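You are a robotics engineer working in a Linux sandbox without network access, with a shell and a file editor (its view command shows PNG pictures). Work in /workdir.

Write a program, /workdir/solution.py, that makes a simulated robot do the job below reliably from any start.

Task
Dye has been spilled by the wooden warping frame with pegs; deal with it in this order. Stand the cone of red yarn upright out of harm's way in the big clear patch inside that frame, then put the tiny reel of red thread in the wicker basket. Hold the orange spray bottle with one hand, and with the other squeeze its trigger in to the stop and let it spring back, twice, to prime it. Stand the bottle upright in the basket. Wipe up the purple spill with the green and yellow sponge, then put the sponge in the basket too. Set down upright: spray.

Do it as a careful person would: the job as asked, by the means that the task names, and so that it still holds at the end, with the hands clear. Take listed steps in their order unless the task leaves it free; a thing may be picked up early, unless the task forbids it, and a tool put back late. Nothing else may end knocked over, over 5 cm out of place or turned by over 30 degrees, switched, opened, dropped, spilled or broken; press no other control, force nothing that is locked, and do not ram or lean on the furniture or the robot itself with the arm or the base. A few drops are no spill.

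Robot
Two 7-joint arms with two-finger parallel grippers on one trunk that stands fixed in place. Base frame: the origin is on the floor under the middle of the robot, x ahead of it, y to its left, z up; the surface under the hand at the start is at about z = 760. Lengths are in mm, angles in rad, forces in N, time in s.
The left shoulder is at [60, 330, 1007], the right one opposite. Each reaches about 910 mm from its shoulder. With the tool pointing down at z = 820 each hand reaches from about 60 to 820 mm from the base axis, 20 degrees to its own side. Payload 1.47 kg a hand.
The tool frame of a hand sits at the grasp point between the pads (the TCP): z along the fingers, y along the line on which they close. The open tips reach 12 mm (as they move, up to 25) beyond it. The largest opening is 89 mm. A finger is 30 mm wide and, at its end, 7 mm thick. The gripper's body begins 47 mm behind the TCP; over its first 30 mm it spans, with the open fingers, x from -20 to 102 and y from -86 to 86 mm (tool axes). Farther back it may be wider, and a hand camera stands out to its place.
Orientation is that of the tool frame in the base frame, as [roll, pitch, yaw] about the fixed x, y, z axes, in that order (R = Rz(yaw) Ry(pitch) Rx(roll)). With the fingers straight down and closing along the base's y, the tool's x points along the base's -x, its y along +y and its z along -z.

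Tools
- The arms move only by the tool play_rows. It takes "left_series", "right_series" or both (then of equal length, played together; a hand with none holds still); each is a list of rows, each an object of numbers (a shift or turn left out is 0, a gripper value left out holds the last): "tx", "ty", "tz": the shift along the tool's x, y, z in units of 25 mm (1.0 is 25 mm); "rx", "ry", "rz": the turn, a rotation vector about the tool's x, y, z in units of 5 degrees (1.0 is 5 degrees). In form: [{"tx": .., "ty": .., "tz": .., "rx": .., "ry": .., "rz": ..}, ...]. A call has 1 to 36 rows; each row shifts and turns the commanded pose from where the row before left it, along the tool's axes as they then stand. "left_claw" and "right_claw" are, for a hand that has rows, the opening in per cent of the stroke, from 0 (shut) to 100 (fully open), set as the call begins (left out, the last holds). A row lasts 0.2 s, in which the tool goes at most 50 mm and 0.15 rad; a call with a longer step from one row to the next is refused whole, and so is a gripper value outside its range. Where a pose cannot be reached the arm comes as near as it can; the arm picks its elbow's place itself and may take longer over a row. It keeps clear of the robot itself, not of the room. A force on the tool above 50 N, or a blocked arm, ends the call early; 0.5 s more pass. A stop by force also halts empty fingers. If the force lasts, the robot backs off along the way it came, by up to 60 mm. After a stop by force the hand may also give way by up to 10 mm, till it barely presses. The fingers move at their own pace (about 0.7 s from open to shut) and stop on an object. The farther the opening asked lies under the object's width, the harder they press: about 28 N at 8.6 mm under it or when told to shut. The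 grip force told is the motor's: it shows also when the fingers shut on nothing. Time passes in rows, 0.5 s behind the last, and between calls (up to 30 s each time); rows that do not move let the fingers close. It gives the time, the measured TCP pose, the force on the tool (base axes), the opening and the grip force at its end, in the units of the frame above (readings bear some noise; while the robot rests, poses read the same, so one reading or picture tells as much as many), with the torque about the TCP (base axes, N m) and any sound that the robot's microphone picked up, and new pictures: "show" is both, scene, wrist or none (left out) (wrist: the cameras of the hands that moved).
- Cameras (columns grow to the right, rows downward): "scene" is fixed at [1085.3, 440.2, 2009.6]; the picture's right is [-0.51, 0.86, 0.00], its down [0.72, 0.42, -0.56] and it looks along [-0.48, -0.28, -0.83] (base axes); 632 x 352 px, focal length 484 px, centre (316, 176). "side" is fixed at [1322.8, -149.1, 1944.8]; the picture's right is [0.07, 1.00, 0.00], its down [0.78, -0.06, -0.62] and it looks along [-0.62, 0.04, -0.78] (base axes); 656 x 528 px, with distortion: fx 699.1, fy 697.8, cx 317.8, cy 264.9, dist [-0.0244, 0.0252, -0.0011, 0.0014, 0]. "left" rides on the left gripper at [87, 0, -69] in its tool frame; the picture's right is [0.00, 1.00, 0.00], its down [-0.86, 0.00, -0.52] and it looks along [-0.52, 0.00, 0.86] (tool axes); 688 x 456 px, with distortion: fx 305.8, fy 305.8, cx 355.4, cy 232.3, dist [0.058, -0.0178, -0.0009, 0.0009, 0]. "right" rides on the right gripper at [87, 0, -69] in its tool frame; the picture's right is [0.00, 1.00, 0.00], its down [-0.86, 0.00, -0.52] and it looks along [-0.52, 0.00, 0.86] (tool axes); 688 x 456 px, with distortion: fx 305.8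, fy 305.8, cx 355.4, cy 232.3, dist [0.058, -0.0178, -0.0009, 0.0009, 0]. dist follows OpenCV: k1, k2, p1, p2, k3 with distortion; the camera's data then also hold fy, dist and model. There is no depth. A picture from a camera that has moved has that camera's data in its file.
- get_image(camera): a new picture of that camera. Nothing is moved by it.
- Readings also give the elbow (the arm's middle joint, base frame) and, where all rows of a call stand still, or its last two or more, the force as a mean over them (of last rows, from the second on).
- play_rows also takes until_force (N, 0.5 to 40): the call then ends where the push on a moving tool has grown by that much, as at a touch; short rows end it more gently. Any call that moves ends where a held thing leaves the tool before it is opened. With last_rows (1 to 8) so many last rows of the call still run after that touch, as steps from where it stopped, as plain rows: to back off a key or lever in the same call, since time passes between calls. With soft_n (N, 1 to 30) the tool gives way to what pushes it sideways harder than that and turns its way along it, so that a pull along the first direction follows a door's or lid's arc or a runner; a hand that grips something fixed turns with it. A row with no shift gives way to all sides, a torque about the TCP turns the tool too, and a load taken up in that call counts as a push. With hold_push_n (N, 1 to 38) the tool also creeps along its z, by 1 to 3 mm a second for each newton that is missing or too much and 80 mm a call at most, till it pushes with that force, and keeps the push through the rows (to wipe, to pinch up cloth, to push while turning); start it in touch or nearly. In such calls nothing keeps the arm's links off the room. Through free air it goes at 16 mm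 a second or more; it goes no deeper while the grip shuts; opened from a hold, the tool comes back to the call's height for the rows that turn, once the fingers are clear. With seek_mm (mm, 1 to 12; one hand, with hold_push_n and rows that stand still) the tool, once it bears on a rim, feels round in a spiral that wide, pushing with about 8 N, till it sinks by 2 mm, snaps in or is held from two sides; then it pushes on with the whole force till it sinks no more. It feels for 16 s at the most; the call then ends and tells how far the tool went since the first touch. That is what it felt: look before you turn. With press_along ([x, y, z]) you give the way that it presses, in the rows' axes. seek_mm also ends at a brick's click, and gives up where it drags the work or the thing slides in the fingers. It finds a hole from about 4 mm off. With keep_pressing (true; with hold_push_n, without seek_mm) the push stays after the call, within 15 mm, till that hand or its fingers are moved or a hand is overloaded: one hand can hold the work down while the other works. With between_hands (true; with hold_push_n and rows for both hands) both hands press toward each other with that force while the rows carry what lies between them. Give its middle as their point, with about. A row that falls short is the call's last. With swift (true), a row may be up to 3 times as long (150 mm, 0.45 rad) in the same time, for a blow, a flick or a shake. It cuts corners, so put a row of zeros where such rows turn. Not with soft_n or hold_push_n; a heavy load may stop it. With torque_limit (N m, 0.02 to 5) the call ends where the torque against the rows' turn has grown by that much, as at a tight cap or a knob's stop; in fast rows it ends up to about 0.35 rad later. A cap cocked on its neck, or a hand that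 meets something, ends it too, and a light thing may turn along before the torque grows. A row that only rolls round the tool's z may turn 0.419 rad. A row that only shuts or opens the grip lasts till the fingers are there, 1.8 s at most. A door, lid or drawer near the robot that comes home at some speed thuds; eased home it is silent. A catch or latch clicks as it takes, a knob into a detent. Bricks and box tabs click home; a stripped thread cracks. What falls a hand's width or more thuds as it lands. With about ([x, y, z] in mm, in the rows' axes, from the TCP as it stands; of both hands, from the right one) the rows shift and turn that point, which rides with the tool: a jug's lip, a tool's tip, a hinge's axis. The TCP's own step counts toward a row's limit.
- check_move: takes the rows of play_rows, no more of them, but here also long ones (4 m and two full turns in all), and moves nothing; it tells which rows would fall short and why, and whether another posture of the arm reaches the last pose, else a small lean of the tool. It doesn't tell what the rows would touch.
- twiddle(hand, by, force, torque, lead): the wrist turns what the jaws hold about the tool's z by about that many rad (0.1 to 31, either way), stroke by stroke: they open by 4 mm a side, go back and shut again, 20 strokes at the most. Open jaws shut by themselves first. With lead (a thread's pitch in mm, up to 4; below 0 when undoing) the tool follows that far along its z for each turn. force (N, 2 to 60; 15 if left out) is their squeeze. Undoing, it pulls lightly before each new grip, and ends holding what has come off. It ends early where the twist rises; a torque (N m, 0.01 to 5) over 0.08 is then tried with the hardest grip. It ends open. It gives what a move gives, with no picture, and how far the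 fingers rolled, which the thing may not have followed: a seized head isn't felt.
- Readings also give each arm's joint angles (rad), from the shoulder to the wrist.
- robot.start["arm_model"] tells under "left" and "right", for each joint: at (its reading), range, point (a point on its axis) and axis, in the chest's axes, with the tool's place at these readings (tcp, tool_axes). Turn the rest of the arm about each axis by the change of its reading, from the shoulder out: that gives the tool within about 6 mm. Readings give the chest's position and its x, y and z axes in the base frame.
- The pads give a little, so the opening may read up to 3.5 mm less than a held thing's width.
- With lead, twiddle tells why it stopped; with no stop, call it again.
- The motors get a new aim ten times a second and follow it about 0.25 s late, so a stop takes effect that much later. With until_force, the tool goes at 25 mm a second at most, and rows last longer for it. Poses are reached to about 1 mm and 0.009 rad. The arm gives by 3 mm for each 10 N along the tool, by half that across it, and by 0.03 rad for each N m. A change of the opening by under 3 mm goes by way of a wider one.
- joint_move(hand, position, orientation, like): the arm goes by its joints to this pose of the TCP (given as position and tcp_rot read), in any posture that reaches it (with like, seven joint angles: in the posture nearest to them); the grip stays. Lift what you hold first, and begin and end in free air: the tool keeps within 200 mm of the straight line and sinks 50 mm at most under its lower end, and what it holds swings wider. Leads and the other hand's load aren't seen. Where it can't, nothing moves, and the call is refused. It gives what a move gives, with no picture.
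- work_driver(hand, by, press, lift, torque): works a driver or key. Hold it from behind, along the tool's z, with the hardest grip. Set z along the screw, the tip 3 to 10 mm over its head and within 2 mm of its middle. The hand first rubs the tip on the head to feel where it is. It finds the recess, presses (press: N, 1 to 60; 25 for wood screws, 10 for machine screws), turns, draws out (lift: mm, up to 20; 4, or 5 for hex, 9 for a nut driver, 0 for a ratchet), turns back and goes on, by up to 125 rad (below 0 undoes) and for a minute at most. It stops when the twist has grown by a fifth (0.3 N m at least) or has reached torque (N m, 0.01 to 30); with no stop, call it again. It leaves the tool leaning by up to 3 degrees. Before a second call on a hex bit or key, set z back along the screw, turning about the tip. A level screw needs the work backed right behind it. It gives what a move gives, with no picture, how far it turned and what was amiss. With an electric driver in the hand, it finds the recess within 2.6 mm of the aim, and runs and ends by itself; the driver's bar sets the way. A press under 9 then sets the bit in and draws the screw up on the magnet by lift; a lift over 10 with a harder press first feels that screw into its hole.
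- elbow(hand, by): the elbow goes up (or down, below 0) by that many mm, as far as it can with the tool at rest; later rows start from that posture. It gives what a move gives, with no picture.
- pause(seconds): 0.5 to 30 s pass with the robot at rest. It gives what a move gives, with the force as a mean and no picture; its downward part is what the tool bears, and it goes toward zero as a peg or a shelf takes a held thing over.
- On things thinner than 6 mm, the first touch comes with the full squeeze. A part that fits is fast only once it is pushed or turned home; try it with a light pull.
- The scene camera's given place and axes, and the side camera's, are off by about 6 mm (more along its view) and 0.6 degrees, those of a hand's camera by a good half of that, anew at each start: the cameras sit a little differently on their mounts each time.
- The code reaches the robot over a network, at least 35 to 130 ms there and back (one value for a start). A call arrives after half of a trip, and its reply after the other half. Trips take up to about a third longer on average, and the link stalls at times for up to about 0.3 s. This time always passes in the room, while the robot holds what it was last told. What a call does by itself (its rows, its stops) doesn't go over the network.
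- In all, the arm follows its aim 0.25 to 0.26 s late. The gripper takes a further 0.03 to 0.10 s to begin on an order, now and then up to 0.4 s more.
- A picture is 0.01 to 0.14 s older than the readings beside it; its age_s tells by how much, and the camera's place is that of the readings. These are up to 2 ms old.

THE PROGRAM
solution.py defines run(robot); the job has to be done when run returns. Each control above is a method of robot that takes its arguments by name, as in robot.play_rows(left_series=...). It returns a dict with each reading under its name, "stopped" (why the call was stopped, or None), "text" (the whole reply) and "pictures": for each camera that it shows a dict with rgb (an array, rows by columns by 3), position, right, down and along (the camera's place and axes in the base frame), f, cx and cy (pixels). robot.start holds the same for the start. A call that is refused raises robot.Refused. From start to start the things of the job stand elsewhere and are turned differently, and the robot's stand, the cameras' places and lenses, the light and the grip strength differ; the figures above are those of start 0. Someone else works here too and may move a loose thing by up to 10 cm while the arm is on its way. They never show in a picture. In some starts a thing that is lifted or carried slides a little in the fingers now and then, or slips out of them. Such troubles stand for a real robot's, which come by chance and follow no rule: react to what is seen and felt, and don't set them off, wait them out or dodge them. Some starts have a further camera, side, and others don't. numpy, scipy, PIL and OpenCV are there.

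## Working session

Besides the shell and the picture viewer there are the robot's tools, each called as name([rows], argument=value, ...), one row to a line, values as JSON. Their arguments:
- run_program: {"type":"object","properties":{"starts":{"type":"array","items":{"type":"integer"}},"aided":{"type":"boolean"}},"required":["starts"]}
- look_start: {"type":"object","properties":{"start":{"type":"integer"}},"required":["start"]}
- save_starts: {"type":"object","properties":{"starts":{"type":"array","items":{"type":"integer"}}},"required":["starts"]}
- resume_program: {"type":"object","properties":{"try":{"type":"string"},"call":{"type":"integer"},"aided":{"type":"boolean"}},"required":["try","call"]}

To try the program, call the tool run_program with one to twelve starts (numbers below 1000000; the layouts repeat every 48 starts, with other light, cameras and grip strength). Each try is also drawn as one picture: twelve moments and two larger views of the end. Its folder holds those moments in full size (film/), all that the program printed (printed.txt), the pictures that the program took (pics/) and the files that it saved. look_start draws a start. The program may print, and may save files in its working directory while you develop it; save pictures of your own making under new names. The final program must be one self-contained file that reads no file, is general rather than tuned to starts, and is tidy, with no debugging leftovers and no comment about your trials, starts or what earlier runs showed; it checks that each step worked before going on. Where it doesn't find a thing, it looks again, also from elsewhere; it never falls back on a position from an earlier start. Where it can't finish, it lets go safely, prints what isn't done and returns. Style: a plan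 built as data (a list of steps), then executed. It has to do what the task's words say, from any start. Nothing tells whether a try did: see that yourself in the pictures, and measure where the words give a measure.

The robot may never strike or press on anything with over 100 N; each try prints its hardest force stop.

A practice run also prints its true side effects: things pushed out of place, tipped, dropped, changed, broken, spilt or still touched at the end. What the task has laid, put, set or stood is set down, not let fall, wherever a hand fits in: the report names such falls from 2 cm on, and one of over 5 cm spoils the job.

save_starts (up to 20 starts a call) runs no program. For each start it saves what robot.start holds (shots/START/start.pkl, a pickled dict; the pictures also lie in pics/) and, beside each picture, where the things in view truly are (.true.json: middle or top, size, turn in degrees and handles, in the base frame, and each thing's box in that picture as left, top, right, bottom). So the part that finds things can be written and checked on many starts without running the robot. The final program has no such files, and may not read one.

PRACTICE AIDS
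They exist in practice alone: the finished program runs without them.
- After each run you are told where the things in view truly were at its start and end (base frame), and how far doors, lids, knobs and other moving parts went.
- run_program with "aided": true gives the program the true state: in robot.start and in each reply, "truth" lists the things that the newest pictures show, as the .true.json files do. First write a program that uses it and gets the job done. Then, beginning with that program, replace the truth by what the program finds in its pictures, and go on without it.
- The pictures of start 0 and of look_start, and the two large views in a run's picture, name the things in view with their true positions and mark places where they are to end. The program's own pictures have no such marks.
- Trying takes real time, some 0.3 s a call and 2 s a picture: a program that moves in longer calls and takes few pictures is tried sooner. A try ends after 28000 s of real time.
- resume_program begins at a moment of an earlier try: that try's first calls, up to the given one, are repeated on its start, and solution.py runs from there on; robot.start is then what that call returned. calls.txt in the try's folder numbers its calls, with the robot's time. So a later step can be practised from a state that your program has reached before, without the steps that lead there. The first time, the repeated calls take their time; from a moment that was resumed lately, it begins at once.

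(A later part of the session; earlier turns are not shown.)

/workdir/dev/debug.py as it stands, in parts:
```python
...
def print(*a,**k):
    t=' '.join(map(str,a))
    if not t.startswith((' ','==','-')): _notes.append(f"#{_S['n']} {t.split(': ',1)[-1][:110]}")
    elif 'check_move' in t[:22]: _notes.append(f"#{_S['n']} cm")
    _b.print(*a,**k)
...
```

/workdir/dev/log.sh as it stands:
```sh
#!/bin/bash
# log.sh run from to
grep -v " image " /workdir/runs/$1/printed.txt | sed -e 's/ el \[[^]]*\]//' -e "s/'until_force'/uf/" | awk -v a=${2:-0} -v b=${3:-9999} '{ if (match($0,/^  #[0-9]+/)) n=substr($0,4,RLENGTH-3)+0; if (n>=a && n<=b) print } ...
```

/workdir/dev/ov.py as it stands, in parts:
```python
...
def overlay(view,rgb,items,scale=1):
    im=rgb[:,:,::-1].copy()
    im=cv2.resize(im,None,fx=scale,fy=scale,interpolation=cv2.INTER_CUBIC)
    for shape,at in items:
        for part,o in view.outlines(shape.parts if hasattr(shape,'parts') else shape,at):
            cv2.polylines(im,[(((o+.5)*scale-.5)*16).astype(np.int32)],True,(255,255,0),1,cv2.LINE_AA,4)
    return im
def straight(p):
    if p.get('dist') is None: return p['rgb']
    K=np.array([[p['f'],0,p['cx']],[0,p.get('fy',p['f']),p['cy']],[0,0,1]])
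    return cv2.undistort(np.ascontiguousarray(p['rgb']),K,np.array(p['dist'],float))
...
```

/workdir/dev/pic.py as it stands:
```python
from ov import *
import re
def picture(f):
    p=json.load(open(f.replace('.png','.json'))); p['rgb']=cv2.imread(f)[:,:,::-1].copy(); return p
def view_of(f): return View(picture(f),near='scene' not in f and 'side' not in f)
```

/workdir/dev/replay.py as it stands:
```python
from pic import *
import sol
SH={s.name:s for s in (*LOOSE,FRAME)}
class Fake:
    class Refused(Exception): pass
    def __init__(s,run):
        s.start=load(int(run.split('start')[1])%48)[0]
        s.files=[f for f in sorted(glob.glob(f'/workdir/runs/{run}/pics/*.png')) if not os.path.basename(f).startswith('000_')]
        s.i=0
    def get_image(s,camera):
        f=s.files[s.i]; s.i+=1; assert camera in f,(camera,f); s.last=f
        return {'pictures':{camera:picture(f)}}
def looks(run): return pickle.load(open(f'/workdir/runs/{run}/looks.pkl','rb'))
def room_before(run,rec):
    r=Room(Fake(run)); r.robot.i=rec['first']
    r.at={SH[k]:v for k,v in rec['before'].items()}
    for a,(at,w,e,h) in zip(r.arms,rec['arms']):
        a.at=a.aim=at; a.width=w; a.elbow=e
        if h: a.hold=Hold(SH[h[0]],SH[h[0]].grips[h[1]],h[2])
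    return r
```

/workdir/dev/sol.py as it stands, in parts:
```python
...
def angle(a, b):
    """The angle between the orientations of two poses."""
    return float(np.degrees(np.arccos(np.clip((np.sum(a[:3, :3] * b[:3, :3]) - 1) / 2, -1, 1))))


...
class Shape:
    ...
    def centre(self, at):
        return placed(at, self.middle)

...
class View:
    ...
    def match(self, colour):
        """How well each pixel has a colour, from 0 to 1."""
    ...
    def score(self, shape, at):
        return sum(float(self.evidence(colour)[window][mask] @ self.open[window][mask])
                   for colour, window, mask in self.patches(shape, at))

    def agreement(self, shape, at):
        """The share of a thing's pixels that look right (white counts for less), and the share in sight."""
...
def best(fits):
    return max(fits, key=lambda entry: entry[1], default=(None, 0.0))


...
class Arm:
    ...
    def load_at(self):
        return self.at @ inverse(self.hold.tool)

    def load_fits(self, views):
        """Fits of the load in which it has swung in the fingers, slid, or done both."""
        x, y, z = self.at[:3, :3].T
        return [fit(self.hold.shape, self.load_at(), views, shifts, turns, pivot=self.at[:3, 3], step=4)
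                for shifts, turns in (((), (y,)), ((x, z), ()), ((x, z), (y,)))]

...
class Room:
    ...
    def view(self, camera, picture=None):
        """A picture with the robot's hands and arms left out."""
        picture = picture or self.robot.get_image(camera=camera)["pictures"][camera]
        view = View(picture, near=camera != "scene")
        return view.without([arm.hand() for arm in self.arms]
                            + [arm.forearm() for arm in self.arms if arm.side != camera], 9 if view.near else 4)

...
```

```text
-------------------------------------------------------------------------------------------------------------------------------------------------------------------------------------------------------------------------------------------------------------------------------------------------------------------------------------------------------------------------------------------------------------------------------------------------------------------------------------------------------------------------------------------------------------------------------------------------------------------------------------------------------------------------------------------------------------------------------------------------------------------------------------------------------------------------------------------------------------------------------------------------------------------------------------------------------------------------------------------------------------------------------------------------------------------------------------------------------------------------------------------------------------------------------------------------------------------------------------------------------------------------------------------------------------------------------------------------------------------------------------------------------------------------------------------------------------------------------------------------------------------------------------------------------------------------------------------------------------------------------------------------------------------------------------------------------------------------------------------------------------------------------------------------------------------------------------------------------------------------------------------------------------------------------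----------------------------------------------------------------------------------------------------------------------------------------------------------------------------------------------------------------------------------------------------------------------------------------------------------------------------------------------------------------------------------------------------------------------------------------------------------------------------------------------------------------------------------------------------------------------------------------------------------------------------------------------
#173 The job is done.

start 16: the program ran to its end; ended at 229 s after 164 calls; force stops 0; side effects: sponge was laid on the spill, not wiped over it; picture: runs/020_start16/film.png
truly, at the start (base frame, mm): small yarn cone middle [437.0, 72.0, 847.0], turned -44.0 degrees; space inside the warping board top [750.0, 120.0, 760.0], turned -90.0 degrees; thread spool middle [354.0, -259.0, 781.0], turned 12.0 degrees; wicker basket middle [399.0, 277.0, 805.0], turned -51.0 degrees; stain remover spray middle [437.0, -234.0, 872.0], turned 125.0 degrees; stain remover spray trigger middle [454.0, -259.0, 940.0], turned to -0.0 degrees (shut 0.0, open 20.0); basket top [399.0, 277.0, 768.0], turned -51.0 degrees; sponge middle [310.0, 28.0, 776.0]; taut yarn hank middle [626.0, 0.0, 813.0], turned -90.0 degrees
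truly, at the end (base frame, mm): small yarn cone middle [733.0, 106.0, 848.0], turned -59.0 degrees; space inside the warping board top [750.0, 120.0, 760.0], turned -90.0 degrees; thread spool middle [392.0, 224.0, 789.0], turned -69.0 degrees; wicker basket middle [399.0, 277.0, 805.0], turned -51.0 degrees; stain remover spray middle [429.0, 45.0, 872.0], turned -150.0 degrees; stain remover spray trigger middle [456.0, 61.0, 940.0], turned to -0.0 degrees (shut 0.0, open 20.0); basket top [399.0, 277.0, 768.0], turned -51.0 degrees; sponge middle [310.0, 28.0, 776.0]
truly, parts that move: stain remover spray trigger turns from 0 (shut) to 20 (open) degrees: -0 at the start, -0 to 20 on the way, -0 at the end
-----------------------------------------------------------------------------------------------------------------------------------------------------------------------------------------------------------------------------------------------------------------------------------------------------------------------------------------------------------------------------------------------------------------------------------------------------------------------------------------------------------------------------------------------------------------------------------------------------------------------------------------------------------------------------------------------------------------------------------------------------------------------------------------------------------------------------------------------------------------------------------------------------------------------------------------------------------------------------------------------------------------------------------------------------------------------------------------------------------------------------------------------------------------------------------------------------------------------------------------------------------------------------------------------------------------------------------------------------------------------------------------------------------------------------------------------------------------------------------------------------------------------------------------------------------------------------------------------------------------------------------------------------------------------------------------------------------------------------------------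---------------------------------------------------------------------------------------------------------------------------------------------------------------------------------------------------------------------------------------------------------------------------------------------------------------------------------------------
#94 the spray bottle met something on its way down | #104 the spray bottle met something on its way down | #114 the spray bottle met something on its way down | #124 the spray bottle met something on its way down | #134 the spray bottle met something on its way down | #144 the spray bottle met something on its way down | #154 the spray bottle met something on its way down | #164 stand the spray bottle in the basket; wipe up the spill; put the sponge in the basket; see that all is still i

start 17: the program ran to its end; ended at 298 s after 168 calls; force stops 0; side effects: none; picture: runs/020_start17/film.png
truly, at the start (base frame, mm): small yarn cone middle [546.0, 56.0, 847.0], turned -26.0 degrees; space inside the warping board top [800.0, 70.0, 760.0], turned -90.0 degrees; thread spool middle [353.0, -121.0, 781.0], turned -97.0 degrees; wicker basket middle [460.0, 230.0, 805.0], turned -90.0 degrees; stain remover spray middle [518.0, -439.0, 872.0], turned 123.0 degrees; stain remover spray trigger middle [534.0, -465.0, 940.0], turned to -0.0 degrees (shut 0.0, open 20.0); basket top [460.0, 230.0, 768.0], turned -90.0 degrees; sponge middle [351.0, -24.0, 776.0]
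truly, at the end (base frame, mm): small yarn cone middle [783.0, 48.0, 847.0], turned -10.0 degrees; space inside the warping board top [800.0, 70.0, 760.0], turned -90.0 degrees; thread spool middle [495.0, 268.0, 789.0], turned 37.0 degrees; wicker basket middle [460.0, 231.0, 805.0], turned -90.0 degrees; stain remover spray middle [433.0, 275.0, 880.0], turned -135.0 degrees; stain remover spray trigger middle [455.0, 296.0, 948.0], turned to -0.0 degrees (shut 0.0, open 20.0); basket top [460.0, 231.0, 768.0], turned -90.0 degrees; sponge middle [478.0, 217.0, 784.0]
truly, parts that move: stain remover spray trigger turns from 0 (shut) to 20 (open) degrees: -0 at the start, -0 to 20 on the way, -0 at the end
-----------------------------------------------------------------------------------------------------------------------------------------------------------------------------------------------------------------------------------------------------------------------------------------------------------------------------------------------------------------------------------------------------------------------------------------------------------------------------------------------------------------------------------------------------------------------------------------------------------------------------------------------------------------------------------------------------------------------------------------------------------------------------------------------------------------------------------------------------------------------------------------------------------------------------------------------------------------------------------------------------------------------------------------------------------------------------------------------------------------------------------------------------------------------------------------------------------------------------------------------------------------------------------------------------------------------------------------------------------------------------------------------------------------------------------------------------------------------------------------------------------------------------------------------------------------------------------------------------------------------------------------------------------------------------------------------------------------------------------------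------------------------------------------------------------------------------------------------------------------------------------------------------------------------------------------------------------------------------------------------------------------------------------------------------------------------------------------------------------------------------------------------------------------------------------------------------------------------------------------------------------------------------------------------------------------------------------------------------------------------------------------------------------------------------------------------------------------------------------------------------------------------------------------------------------------------------------
#168 The job is done.

start 18: the program ran to its end; ended at 514 s after 324 calls; force stops 0; side effects: none; picture: runs/020_start18/film.png
truly, at the start (base frame, mm): small yarn cone middle [299.0, -125.0, 847.0], turned 88.0 degrees; space inside the warping board top [700.0, 70.0, 760.0], turned -90.0 degrees; thread spool middle [250.0, 84.0, 781.0], turned 152.0 degrees; wicker basket middle [369.0, 255.0, 805.0], turned -85.0 degrees; stain remover spray middle [455.0, -231.0, 872.0], turned 56.0 degrees; stain remover spray trigger middle [438.0, -257.0, 940.0], turned to -0.0 degrees (shut 0.0, open 20.0); basket top [369.0, 255.0, 768.0], turned -85.0 degrees; sponge middle [326.0, -2.0, 776.0]; taut yarn hank middle [576.0, -50.0, 813.0], turned -90.0 degrees
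truly, at the end (base frame, mm): small yarn cone middle [689.0, 58.0, 848.0], turned 119.0 degrees; space inside the warping board top [700.0, 70.0, 760.0], turned -90.0 degrees; thread spool middle [326.0, 210.0, 789.0], turned -102.0 degrees; wicker basket middle [369.0, 255.0, 805.0], turned -85.0 degrees; stain remover spray middle [336.0, 294.0, 880.0], turned -129.0 degrees; stain remover spray trigger middle [355.0, 317.0, 948.0], turned to -0.0 degrees (shut 0.0, open 20.0); basket top [369.0, 255.0, 768.0], turned -85.0 degrees; sponge middle [388.0, 241.0, 784.0]
truly, parts that move: stain remover spray trigger turns from 0 (shut) to 20 (open) degrees: -0 at the start, -0 to 20 on the way, -0 at the end; yarn scale tare button slides from 0 (shut) to 2 (open) mm: -0 at the start, -0 to -0 on the way, -0 at the end
----------------------------------------------------------------------------------------------------------------------------------------------------------------------------------------------------------------------------------------------------------------------------------------------------------------------------------------------------------------------------------------------------------------------------------------------------------------------------------------------------------------------------------------------------------------------------------------------------------------------------------------------------------------------------------------------------------------------------------------------------------------------------------------------------------------------------------------------------------------------------------------------------------------------------------------------------------------------------------------------------------------------------------------------------------------------------------------------------------------------------------------------------------------------------------------------------------------------------------------------------------------------------------------------------------------------------------------------------------------------------------------------------------------------------------------------------------------------------------------------------------------------------------------------------------------------------------------------------------------------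------------------------------------------------------------------------------------------------------------------------------------------------------------------------------------------------------------------------------------------------------------------------------------------------------------------------------------------------------------------------------------------------------------------------------------------------------------------------------------------------------------------------------------------------------------------------------------------------------------------------------------------------------------------------------------------------------------------------------------------------------------------------------------------------------------------------------------------------------------------------------------------------------------------
#299 the sponge could not be taken | #324 The job is done.

start 19: the program ran to its end; ended at 289 s after 155 calls; force stops 0; side effects: none; picture: runs/020_start19/film.png
truly, at the start (base frame, mm): small yarn cone middle [532.0, 14.0, 847.0], turned 148.0 degrees; space inside the warping board top [800.0, 70.0, 760.0], turned -90.0 degrees; thread spool middle [376.0, -279.0, 781.0], turned 134.0 degrees; wicker basket middle [461.0, 257.0, 805.0], turned 72.0 degrees; stain remover spray middle [440.0, -247.0, 872.0], turned -96.0 degrees; stain remover spray trigger middle [443.0, -216.0, 940.0], turned to -0.0 degrees (shut 0.0, open 20.0); basket top [461.0, 257.0, 768.0], turned 72.0 degrees; sponge middle [382.0, -1.0, 776.0]; taut yarn hank middle [676.0, -50.0, 813.0], turned -90.0 degrees
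truly, at the end (base frame, mm): small yarn cone middle [822.0, 72.0, 847.0], turned 163.0 degrees; space inside the warping board top [800.0, 70.0, 760.0], turned -90.0 degrees; thread spool middle [491.0, 207.0, 789.0], turned 102.0 degrees; wicker basket middle [461.0, 257.0, 805.0], turned 72.0 degrees; stain remover spray middle [413.0, 240.0, 880.0], turned -62.0 degrees; stain remover spray trigger middle [399.0, 267.0, 948.0], turned to -0.0 degrees (shut 0.0, open 20.0); basket top [461.0, 257.0, 768.0], turned 72.0 degrees; sponge middle [478.0, 273.0, 785.0]
truly, parts that move: stain remover spray trigger turns from 0 (shut) to 20 (open) degrees: -0 at the start, -0 to 20 on the way, -0 at the end
-------------------------------------------------------------------------------------------------------------------------------------------------------------------------------------------------------------------------------------------------------------------------------------------------------------------------------------------------------------------------------------------------------------------------------------------------------------------------------------------------------------------------------------------------------------------------------------------------------------------------------------------------------------------------------------------------------------------------------------------------------------------------------------------------------------------------------------------------------------------------------------------------------------------------------------------------------------------------------------------------------------------------------------------------------------------------------------------------------------------------------------------------------------------------------------------------------------------------------------------------------------------------------------------------------------------------------------------------------------------------------------------------------------------------------------------------------------------------------------------------------------------------------------------------------------------------------------------------------------------------------------------------------------------------------------------------------------------------------------------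----------------------------------------------------------------------------------------------------------------------------------------------------------------------------------------------------------------------------------------------------------------------------------------------------------------------------------------------------------------------------------------------------------------------------------------------------------------------------------------------------------------------------------------------------------------------------------------------------------------------------------------------------------------------------------------------------------------------------------------------------------------------------------------------------------------------------------
#155 The job is done.

start 20: the program ran to its end; ended at 346 s after 193 calls; force stops 0; side effects: none; picture: runs/020_start20/film.png
truly, at the start (base frame, mm): small yarn cone middle [465.0, 9.0, 847.0], turned 140.0 degrees; space inside the warping board top [750.0, 20.0, 760.0], turned -90.0 degrees; thread spool middle [276.0, -93.0, 781.0], turned 76.0 degrees; wicker basket middle [402.0, 207.0, 805.0], turned 99.0 degrees; stain remover spray middle [488.0, -287.0, 872.0], turned 159.0 degrees; stain remover spray trigger middle [516.0, -298.0, 940.0], turned to -0.0 degrees (shut 0.0, open 20.0); basket top [402.0, 207.0, 768.0], turned 99.0 degrees; sponge middle [355.0, -185.0, 776.0]; taut yarn hank middle [626.0, -100.0, 813.0], turned -90.0 degrees
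truly, at the end (base frame, mm): small yarn cone middle [724.0, 4.0, 847.0], turned 155.0 degrees; space inside the warping board top [750.0, 20.0, 760.0], turned -90.0 degrees; thread spool middle [438.0, 246.0, 789.0], turned 166.0 degrees; wicker basket middle [401.0, 210.0, 805.0], turned 99.0 degrees; stain remover spray middle [355.0, 235.0, 880.0], turned 54.0 degrees; stain remover spray trigger middle [337.0, 210.0, 948.0], turned to -0.0 degrees (shut 0.0, open 20.0); basket top [401.0, 210.0, 768.0], turned 99.0 degrees; sponge middle [416.0, 194.0, 784.0]
truly, parts that move: stain remover spray trigger turns from 0 (shut) to 20 (open) degrees: -0 at the start, -0 to 20 on the way, -0 at the end; yarn scale tare button slides from 0 (shut) to 2 (open) mm: -0 at the start, -0 to -0 on the way, -0 at the end
----------------------------------------------------------------------------------------------------------------------------------------------------------------------------------------------------------------------------------------------------------------------------------------------------------------------------------------------------------------------------------------------------------------------------------------------------------------------------------------------------------------------------------------------------------------------------------------------------------------------------------------------------------------------------------------------------------------------------------------------------------------------------------------------------------------------------------------------------------------------------------------------------------------------------------------------------------------------------------------------------------------------------------------------------------------------------------------------------------------------------------------------------------------------------------------------------------------------------------------------------------------------------------------------------------------------------------------------------------------------------------------------------------------------------------------------------------------------------------------------------------------------------------------------------------------------------------------------------------------------------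-----------------------------------------------------------------------------------------------------------------------------------------------------------------------------------------------------------------------------------------------------------------------------------------------------------------------------------------------------------------------------------------------------------------------------------------------------------------------------------------------------------------------------------------------------------------------------------------------------------------------------------------------------------------------------------------------------------------------------------------------------------------------------------------------------------------------------------------------------------------------------------------
#54 the reel of red thread slipped out of the fingers | #193 The job is done.

start 21: the program ran to its end; ended at 317 s after 174 calls; force stops 0; side effects: none; picture: runs/020_start21/film.png
truly, at the start (base frame, mm): small yarn cone middle [447.0, 70.0, 847.0], turned -26.0 degrees; space inside the warping board top [700.0, 120.0, 760.0], turned -90.0 degrees; thread spool middle [265.0, -90.0, 781.0], turned 34.0 degrees; wicker basket middle [343.0, 273.0, 805.0], turned 166.0 degrees; stain remover spray middle [447.0, -380.0, 872.0], turned -43.0 degrees; stain remover spray trigger middle [424.0, -360.0, 940.0], turned to -0.0 degrees (shut 0.0, open 20.0); basket top [343.0, 273.0, 768.0], turned 166.0 degrees; sponge middle [300.0, 24.0, 776.0]; taut yarn hank middle [576.0, 0.0, 813.0], turned -90.0 degrees
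truly, at the end (base frame, mm): small yarn cone middle [675.0, 105.0, 847.0], turned -11.0 degrees; space inside the warping board top [700.0, 120.0, 760.0], turned -90.0 degrees; thread spool middle [376.0, 227.0, 789.0], turned 36.0 degrees; wicker basket middle [343.0, 273.0, 805.0], turned 166.0 degrees; stain remover spray middle [309.0, 237.0, 880.0], turned 121.0 degrees; stain remover spray trigger middle [325.0, 211.0, 948.0], turned to -0.0 degrees (shut 0.0, open 20.0); basket top [343.0, 273.0, 768.0], turned 166.0 degrees; sponge middle [367.0, 288.0, 784.0]
truly, parts that move: stain remover spray trigger turns from 0 (shut) to 20 (open) degrees: -0 at the start, -0 to 20 on the way, -0 at the end; yarn scale tare button slides from 0 (shut) to 2 (open) mm: -0 at the start, -0 to -0 on the way, -0 at the end
-----------------------------------------------------------------------------------------------------------------------------------------------------------------------------------------------------------------------------------------------------------------------------------------------------------------------------------------------------------------------------------------------------------------------------------------------------------------------------------------------------------------------------------------------------------------------------------------------------------------------------------------------------------------------------------------------------------------------------------------------------------------------------------------------------------------------------------------------------------------------------------------------------------------------------------------------------------------------------------------------------------------------------------------------------------------------------------------------------------------------------------------------------------------------------------------------------------------------------------------------------------------------------------------------------------------------------------------------------------------------------------------------------------------------------------------------------------------------------------------------------------------------------------------------------------------------------------------------------------------------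------------------------------------------------------------------------------------------------------------------------------------------------------------------------------------------------------------------------------------------------------------------------------------------------------------------------------------------------------------------------------------------------------------------------------------------------------------------------------------------------------------------------------------------------------------------------------------------------------------------------------------------------------------------------------------------------------------------------------------------------------------------------------------------------------------------------------------------------------------------------------------------------------------------------------------------------------
#174 The job is done.

start 22: the program ran to its end; ended at 321 s after 172 calls; force stops 0; side effects: none; picture: runs/020_start22/film.png
truly, at the start (base frame, mm): small yarn cone middle [453.0, -33.0, 847.0], turned 155.0 degrees; space inside the warping board top [700.0, 20.0, 760.0], turned -90.0 degrees; thread spool middle [315.0, -247.0, 781.0], turned -10.0 degrees; wicker basket middle [309.0, 208.0, 805.0], turned 49.0 degrees; stain remover spray middle [315.0, -486.0, 872.0], turned 85.0 degrees; stain remover spray trigger middle [312.0, -516.0, 940.0], turned to -0.0 degrees (shut 0.0, open 20.0); basket top [309.0, 208.0, 768.0], turned 49.0 degrees; sponge middle [327.0, -41.0, 776.0]; taut yarn hank middle [576.0, -100.0, 813.0], turned -90.0 degrees
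truly, at the end (base frame, mm): small yarn cone middle [687.0, -7.0, 847.0], turned 140.0 degrees; space inside the warping board top [700.0, 20.0, 760.0], turned -90.0 degrees; thread spool middle [304.0, 270.0, 789.0], turned 69.0 degrees; wicker basket middle [309.0, 208.0, 805.0], turned 49.0 degrees; stain remover spray middle [256.0, 212.0, 880.0], turned -86.0 degrees; stain remover spray trigger middle [254.0, 243.0, 948.0], turned to -0.0 degrees (shut 0.0, open 20.0); basket top [309.0, 208.0, 768.0], turned 49.0 degrees; sponge middle [336.0, 211.0, 784.0]
truly, parts that move: stain remover spray trigger turns from 0 (shut) to 20 (open) degrees: -0 at the start, -0 to 20 on the way, -0 at the end; yarn scale tare button slides from 0 (shut) to 2 (open) mm: -0 at the start, -0 to -0 on the way, -0 at the end
---------------------------------------------------------------------------------------------------------------------------------------------------------------------------------------------------------------------------------------------------------------------------------------------------------------------------------------------------------------------------------------------------------------------------------------------------------------------------------------------------------------------------------------------------------------------------------------------------------------------------------------------------------------------------------------------------------------------------------------------------------------------------------------------------------------------------------------------------------------------------------------------------------------------------------------------------------------------------------------------------------------------------------------------------------------------------------------------------------------------------------------------------------------------------------------------------------------------------------------------------------------------------------------------------------------------------------------------------------------------------------------------------------------------------------------------------------------------------------------------------------------------------------------------------------------------------------------------------------------------------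-----------------------------------------------------------------------------------------------------------------------------------------------------------------------------------------------------------------------------------------------------------------------------------------------------------------------------------------------------------------------------------------------------------------------------------------------------------------------------------------------------------------------------------------------------------------------------------------------------------------------------------------------------------------------------------------------------------------------------------------------------------------------------------------------------------------------------------------------------------------------------------------------------------------------------------------
#44 cm | #172 The job is done.

start 23: the program ran to its end; ended at 358 s after 187 calls; force stops 0; side effects: none; picture: runs/020_start23/film.png
truly, at the start (base frame, mm): small yarn cone middle [408.0, 97.0, 847.0], turned -154.0 degrees; space inside the warping board top [700.0, 120.0, 760.0], turned -90.0 degrees; thread spool middle [336.0, -34.0, 781.0], turned -161.0 degrees; wicker basket middle [354.0, 299.0, 805.0], turned -117.0 degrees; stain remover spray middle [383.0, -321.0, 872.0], turned -166.0 degrees; stain remover spray trigger middle [413.0, -314.0, 940.0], turned to -0.0 degrees (shut 0.0, open 20.0); basket top [354.0, 299.0, 768.0], turned -117.0 degrees; sponge middle [303.0, -135.0, 776.0]; taut yarn hank middle [576.0, 0.0, 813.0], turned -90.0 degrees
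truly, at the end (base frame, mm): small yarn cone middle [695.0, 117.0, 847.0], turned -94.0 degrees; space inside the warping board top [700.0, 120.0, 760.0], turned -90.0 degrees; thread spool middle [368.0, 242.0, 789.0], turned -175.0 degrees; wicker basket middle [353.0, 297.0, 805.0], turned -117.0 degrees; stain remover spray middle [302.0, 287.0, 880.0], turned -72.0 degrees; stain remover spray trigger middle [292.0, 317.0, 948.0], turned to -0.0 degrees (shut 0.0, open 20.0); basket top [353.0, 297.0, 768.0], turned -117.0 degrees; sponge middle [377.0, 302.0, 784.0]
truly, parts that move: stain remover spray trigger turns from 0 (shut) to 20 (open) degrees: -0 at the start, -0 to 20 on the way, -0 at the end; yarn scale tare button slides from 0 (shut) to 2 (open) mm: -0 at the start, -0 to -0 on the way, -0 at the end
-------------------------------------------------------------------------------------------------------------------------------------------------------------------------------------------------------------------------------------------------------------------------------------------------------------------------------------------------------------------------------------------------------------------------------------------------------------------------------------------------------------------------------------------------------------------------------------------------------------------------------------------------------------------------------------------------------------------------------------------------------------------------------------------------------------------------------------------------------------------------------------------------------------------------------------------------------------------------------------------------------------------------------------------------------------------------------------------------------------------------------------------------------------------------------------------------------------------------------------------------------------------------------------------------------------------------------------------------------------------------------------------------------------------------------------------------------------------------------------------------------------------------------------------------------------------------------------------------------------------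----------------------------------------------------------------------------------------------------------------------------------------------------------------------------------------------------------------------------------------------------------------------------------------------------------------------------------------------------------------------------------------------------------------------------------------------------------------------------------------------------------------------------------------------------------------------------------------------------------------------------------------------------------------------------------------------------------------------------------------------------------------------------------------------------------------------------------------------------------------------------------------------------------------------------------------------------------
#187 The job is done.

start 24: the program ran to its end; ended at 316 s after 170 calls; force stops 0; side effects: none; picture: runs/020_start24/film.png
truly, at the start (base frame, mm): small yarn cone middle [490.0, 11.0, 847.0], turned -163.0 degrees; space inside the warping board top [750.0, 70.0, 760.0], turned -90.0 degrees; thread spool middle [329.0, -147.0, 781.0], turned -79.0 degrees; wicker basket middle [408.0, 248.0, 805.0], turned -2.0 degrees; stain remover spray middle [455.0, -348.0, 872.0], turned -90.0 degrees; stain remover spray trigger middle [455.0, -317.0, 940.0], turned to -0.0 degrees (shut 0.0, open 20.0); basket top [408.0, 248.0, 768.0], turned -2.0 degrees; sponge middle [311.0, 42.0, 776.0]; taut yarn hank middle [626.0, -50.0, 813.0], turned -90.0 degrees
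truly, at the end (base frame, mm): small yarn cone middle [733.0, 54.0, 847.0], turned -149.0 degrees; space inside the warping board top [750.0, 70.0, 760.0], turned -90.0 degrees; thread spool middle [448.0, 288.0, 789.0], turned 26.0 degrees; wicker basket middle [408.0, 248.0, 805.0], turned -2.0 degrees; stain remover spray middle [380.0, 292.0, 880.0], turned -137.0 degrees; stain remover spray trigger middle [403.0, 313.0, 948.0], turned to -0.0 degrees (shut 0.0, open 20.0); basket top [408.0, 248.0, 768.0], turned -2.0 degrees; sponge middle [427.0, 233.0, 784.0]; yarn scale tare button middle [594.0, 705.0, 781.0], slid to -0.0 (shut 0.0, open 2.0)
truly, parts that move: stain remover spray trigger turns from 0 (shut) to 20 (open) degrees: -0 at the start, -0 to 20 on the way, -0 at the end; yarn scale tare button slides from 0 (shut) to 2 (open) mm: -0 at the start, -0 to -0 on the way, -0 at the end
---------------------------------------------------------------------------------------------------------------------------------------------------------------------------------------------------------------------------------------------------------------------------------------------------------------------------------------------------------------------------------------------------------------------------------------------------------------------------------------------------------------------------------------------------------------------------------------------------------------------------------------------------------------------------------------------------------------------------------------------------------------------------------------------------------------------------------------------------------------------------------------------------------------------------------------------------------------------------------------------------------------------------------------------------------------------------------------------------------------------------------------------------------------------------------------------------------------------------------------------------------------------------------------------------------------------------------------------------------------------------------------------------------------------------------------------------------------------------------------------------------------------------------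--------------------------------------------------------------------------------------------------------------------------------------------------------------------------------------------------------------------------------------------------------------------------------------------------------------------------------------------------------------------------------------------------------------------------------------------------------------------------------------------------------------------------------------------------------------------------------------------------------------------------------------------------------------------------------------------------------------------------------------------------------------------------------------------------------------------------------------------------------------------------------------------------------------------------------------------------------------------------------------------------------------------------------------------
#170 The job is done.
```

```bash
cd /workdir/dev; ./log.sh 020_start16 55 105 240; ./log.sh 020_start16 153 170 240
```

```text
  #58 t=107 l 2r {'left_claw': 78.7} at [351, 508, 1102] tilt 0 w 70.1 g 0 F [0.8, -0.3, -0.3] [fingers <take]  
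  #59 t=112 l 22r  at [435, -227, 1041] tilt 30 w 70.1 g 0 F [0.1, -0.8, 0.0] [move <travel]  
     look ('left',) 0.1s: bottle[436, -236, 872] e[-1, -2, 0] a-0  
  #61 t=114 l 1r  at [428, -224, 1041] tilt 30 w 70.0 g 0 F [-0.2, 0.6, -0.3] [move <take]  
  #62 t=115 l 5r {uf: 6.0} at [430, -225, 1019] tilt 30 w 70.0 g 0 F [-1.1, 0.2, 0.1] [move <feel]  
     look ('left',) 0.1s: bottle[435, -236, 872] e[-2, -2, 0] a0  
  #64 t=118 l 10r {uf: 6.0} at [428, -225, 974] tilt 30 w 70.0 g 0 F [-0.2, 0.5, -0.3] [move <feel]  
     look ('left',) 0.1s: bottle[435, -236, 872] e[-2, -2, 0] a1  
  #66 t=120 l 2r {'left_claw': 0.0} at [428, -224, 974] tilt 30 w 23.8 g 23 F [0.3, 0.8, 0.0] [fingers <take]  
  #67 t=121 l 3r  at [427, -225, 990] tilt 30 w 23.8 g 23 F [-0.1, -0.4, -5.1] [move <take_for]  
  #68 t=124 l 13r  at [435, -98, 988] tilt 30 w 23.8 g 23 F [-0.4, -0.7, -5.6] [move <travel]  
  #69 t=125 r 2r {'right_claw': 100.0} at [350, -509, 1102] tilt 0 w 88.8 g 0 F [-0.5, -0.1, -0.3] [fingers <prime]  
  #70 t=129 r 17r  at [453, -188, 932] tilt 90 w 88.8 g 0 F [0.4, 0.4, 0.5] [move <prime]  
     refit d[-1, 0, 5] a0
  #72 t=130 r 3r  at [452, -158, 938] tilt 90 w 88.8 g 0 F [-0.3, -0.7, 0.1] [move <prime]  
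  #73 t=134 r 12r {uf: 6.0} at [453, -98, 938] tilt 90 w 88.8 g 0 F [0.0, 0.2, 0.6] [move <feel]  
  #74 t=135 r 2r  at [449, -97, 937] tilt 90 w 88.8 g 0 F [-0.7, 0.3, -0.5] [move <prime]  
  #75 t=136 r 2r {'right_claw': 0.0} at [450, -100, 937] tilt 90 w 53.1 g 22 F [2.5, -2.8, 0.0] [fingers <stroke]  heard: click
  #76 t=138 r 2r {'right_claw': 87.6} at [448, -98, 938] tilt 90 w 77.7 g 0 F [0.5, -0.6, -0.2] [fingers <stroke]  
  #78 t=141 r 2r {'right_claw': 0.0} at [450, -101, 937] tilt 90 w 53.2 g 23 F [3.1, -3.3, 0.0] [fingers <stroke]  heard: click
  #79 t=143 r 2r {'right_claw': 87.6} at [450, -100, 936] tilt 90 w 77.4 g 0 F [0.6, 0.3, 1.0] [fingers <stroke]  
  #81 t=145 r 2r {'right_claw': 100.0} at [450, -100, 936] tilt 90 w 88.3 g 0 F [0.8, -0.4, 0.2] [fingers <prime]  
  #82 t=148 r 8r  at [452, -186, 932] tilt 89 w 88.3 g 0 F [-0.4, -0.1, -0.1] [move <prime]  
  #83 t=149 r 5r  at [455, -189, 1134] tilt 90 w 88.3 g 0 F [-0.4, 0.3, 0.3] [move <prime]  
  #84 t=153 r 15r  at [346, -509, 1100] tilt 0 w 88.3 g 0 F [0.2, 0.2, 0.6] [move <travel]  
   done cpu 1s dye 5012 patch [737, 103, 760]
== stand the spray bottle in the basket
     look ('scene', 'left', 'right') 0.3s: cone[733, 103, 847] e[0, -3, -1]; bottle*[448, -98, 892] e[-1, -1, 5] a0; basket[396, 275, 804] e[-3, -2, 0] a-0; sponge[309, 27, 776] e[-1, -1, 0] a-1; reel[391, 222, 790] e[-2, -1, 0]  
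  #89 t=159 l 23r  at [344, 285, 1082] tilt 30 w 23.8 g 22 F [0.6, 0.3, -5.7] [move <travel]  
     refit d[-4, -32, 6] a19
     look ('left',) 0.2s: bottle*[339, 240, 991] sl19 e[-4, -32, 11]; basket[396, 276, 804] e[-3, -1, 0] a-0; sponge[309, 28, 776] e[-1, 0, 0] a0 HOLD CHANGED 
  #92 t=162 l 7r  at [345, 285, 1085] tilt 11 w 23.8 g 22 F [-0.4, 0.0, -6.0] [move <travel]  
  #93 t=164 l 19r {uf: 4.0} at [346, 284, 1058] tilt 11 w 23.8 g 23 F [0.1, 0.1, -4.2] [move <lower] TOUCH
  #94 t=165 l 3r  at [345, 286, 1087] tilt 11 w 23.8 g 23 F [0.2, -0.4, -5.6] [move <lower]  
stand the spray bottle in the basket: the spray bottle met something on its way down
     refit d[0, -1, 0] a0
     look ('scene', 'left', 'right') 0.3s: cone[733, 103, 847] e[0, -3, -1]; bottle*[343, 272, 986] e[-5, -34, 0] Tsl19; basket[396, 276, 804] e[-3, -1, 0] a-0; sponge[309, 28, 776] e[-1, 0, 0] a0; reel[394, 222, 790] e[1, -1, 0] HOLD CHANG
  #99 t=167 l 4r  at [346, 287, 1086] tilt 11 w 23.8 g 23 F [-0.1, -0.3, -6.1] [move <travel]  
     look ('left',) 0.1s: bottle*[344, 274, 986] e[-5, -33, 0] Tsl19; basket[396, 276, 804] e[-3, -1, 0] a0; reel[390, 223, 790] e[-3, 0, 0]  
  #102 t=169 l 4r  at [345, 286, 1086] tilt 11 w 23.8 g 23 F [-0.8, 0.3, -4.8] [move <travel]  
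  #103 t=171 l 19r {uf: 4.0} at [345, 286, 1059] tilt 11 w 23.8 g 23 F [0.5, -0.5, -3.9] [move <lower] TOUCH
  #104 t=172 l 3r  at [345, 286, 1084] tilt 11 w 23.8 g 23 F [0.4, 1.5, -6.0] [move <lower]  
stand the spray bottle in the basket: the spray bottle met something on its way down
     look ('scene', 'left', 'right') 0.2s: cone[733, 103, 847] e[0, -3, -1]; bottle*[344, 273, 983] e[-4, -33, -1] Tsl19; basket[396, 276, 804] e[-3, -1, 0] a-0; sponge[309, 28, 776] e[-1, 0, 0] a0; reel[392, 223, 790] e[0, -1, 0]  
  #153 t=208 l 19r {uf: 4.0} at [346, 286, 1059] tilt 11 w 23.8 g 23 F [0.4, -0.2, -5.6] [move <lower] TOUCH
  #154 t=209 l 3r  at [345, 287, 1086] tilt 11 w 23.8 g 23 F [-0.2, 0.4, -5.2] [move <lower]  
stand the spray bottle in the basket: the spray bottle met something on its way down
   FAILED cpu 4s dye 5012 patch [737, 103, 760]
  #156 t=216 l 30r  at [452, 56, 989] tilt 11 w 23.8 g 23 F [0.1, -1.2, -6.2] [move <travel]  
     refit d[-12, -7, -5] a8
     look ('left',) 0.1s: bottle*[451, 56, 884] sl8 e[17, 9, -5] Tsl18; basket[401, 277, 804] e[2, 0, 0] a0; reel[396, 222, 790] e[4, -2, 0] HOLD CHANGED 
  #159 t=219 l 5r  at [451, 56, 991] tilt 19 w 23.8 g 23 F [-0.6, -0.2, -6.2] [move <travel]  
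  #160 t=221 l 18r {uf: 3.0} at [452, 57, 977] tilt 19 w 23.8 g 23 F [0.7, -0.4, -5.0] [move <lower] TOUCH
  #161 t=223 l 2r {'left_claw': 78.7} at [452, 56, 977] tilt 20 w 70.4 g 0 F [0.1, -0.1, -0.4] [fingers <let_go]  
  #162 t=224 l 4r  at [452, 57, 1032] tilt 20 w 70.4 g 0 F [0.0, 0.5, -0.8] [move <back_off]  
     look ('left',) 0.6s: bottle[434, 46, 872] e[5, 1, 0] a-1; basket[401, 278, 804] e[2, 1, 0] a-1; sponge[312, 31, 776] e[2, 3, 0] a1; reel[396, 223, 790] e[4, -1, 0]  
  #164 t=229 l 15r  at [350, 510, 1102] tilt 0 w 70.4 g 0 F [0.2, -0.2, 0.9] [move <travel]  
Not done: stand the spray bottle in the basket; wipe up the spill; put the sponge in the basket; see that all is still in place
------------------------------------------------------------------------------------------------------------------------------------------------------------------------------------------------------------------------------------------------
#94 the spray bottle met something on its way down | #104 the spray bottle met something on its way down | #114 the spray bottle met something on its way down | #124 the spray bottle met something on its way down | #134 the spray bottle met
```

View /workdir/runs/020_start16/film.png

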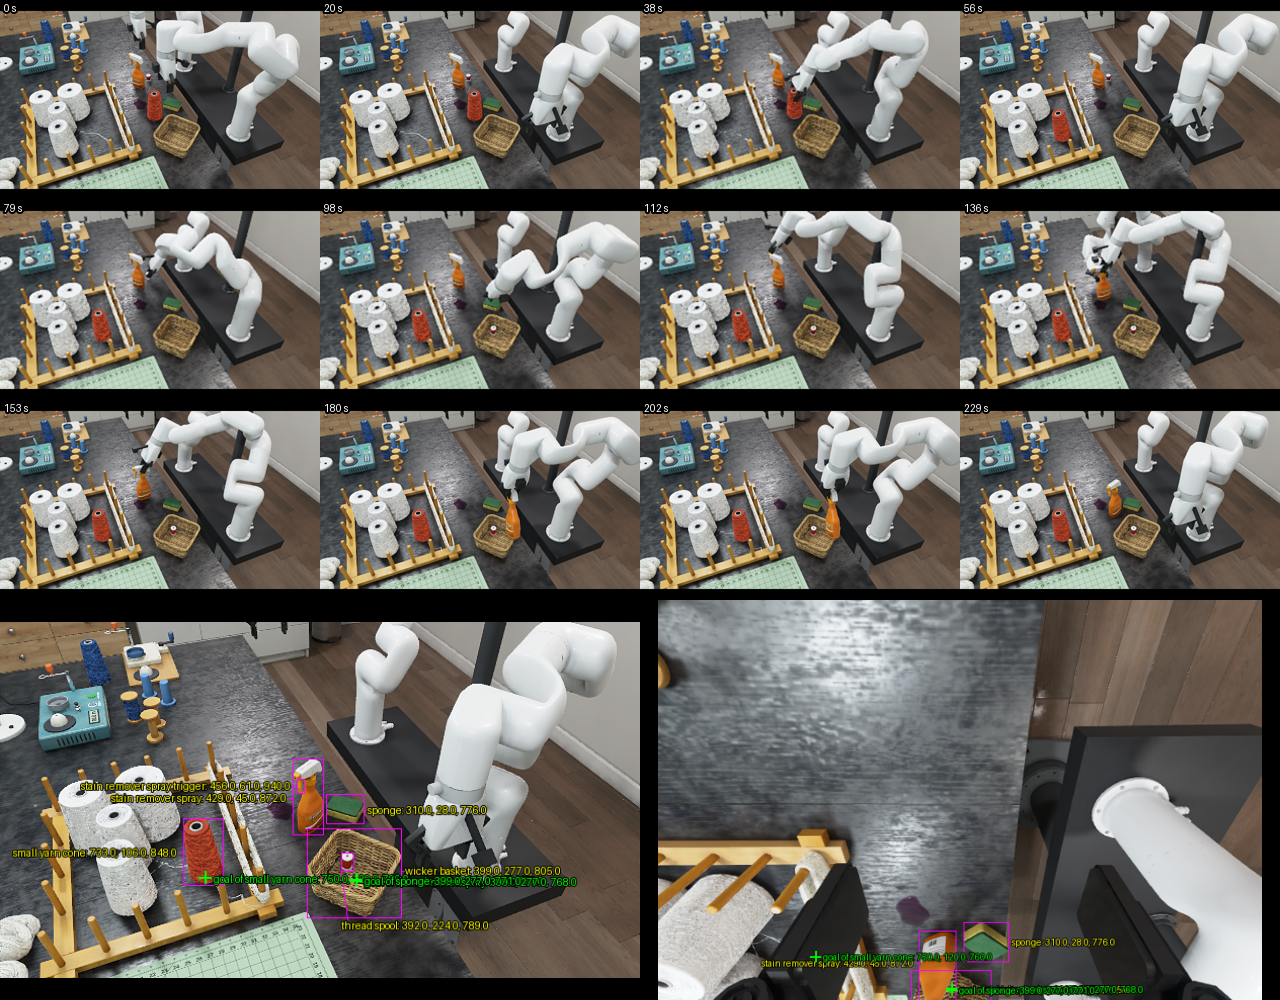

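```bash
cd /workdir/dev; cat > q10.py <<'E'
from replay import *
import sys
run=sys.argv[1]; ims=[]
for n in map(int,sys.argv[2:]):
    rec=[r for r in looks(run) if r['n']==n][0]
    room=room_before(run,rec); vs=[]
    for c in rec['cams']: vs.append((room.view(c),picture(room.robot.last)))
    arm=[a for a in room.arms if a.hold][0]; v,p=vs[rec['cams'].index(arm.side)]; sh=arm.hold.shape
    at=arm.load_at(); fits=arm.load_fits([v])
    print(v.score(sh,at),v.agreement(sh,at),[(round(s),round(angle(a,at)),(sh.centre(a)-sh.centre(at)).round().tolist(),np.round(v.agreement(sh,a),2).tolist()) for a,s in fits])
    m=(255*np.dstack([v.match('white'),v.match('amber'),v.match(sh.key)])*v.open[...,None]).astype(np.uint8)
    ims.append(np.hstack([a[60:,200:520] for a in (overlay(v,straight(p),[(sh,at)]),overlay(v,straight(p),[(sh,best(fits)[0])]),m)]))
cv2.imwrite('r.png',np.vstack(ims))
E
python3 q10.py 020_start16 90 100
```

```text
3907.19482421875 (0.6963632574774198, 0.5787401574803149) [(3928, 2, [-0.0, -3.0, 0.0], [0.68, 0.59]), (4215, 0, [-0.0, -1.0, -3.0], [0.72, 0.59]), (5011, 19, [-4.0, -32.0, 6.0], [0.73, 0.79])]
5291.457666039467 (0.7319841000258799, 0.8031496062992126) [(5291, 0, [0.0, 0.0, 0.0], [0.73, 0.8]), (5317, 0, [0.0, 0.0, 0.0], [0.73, 0.79]), (5317, 0, [0.0, 0.0, 0.0], [0.73, 0.79])]
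```

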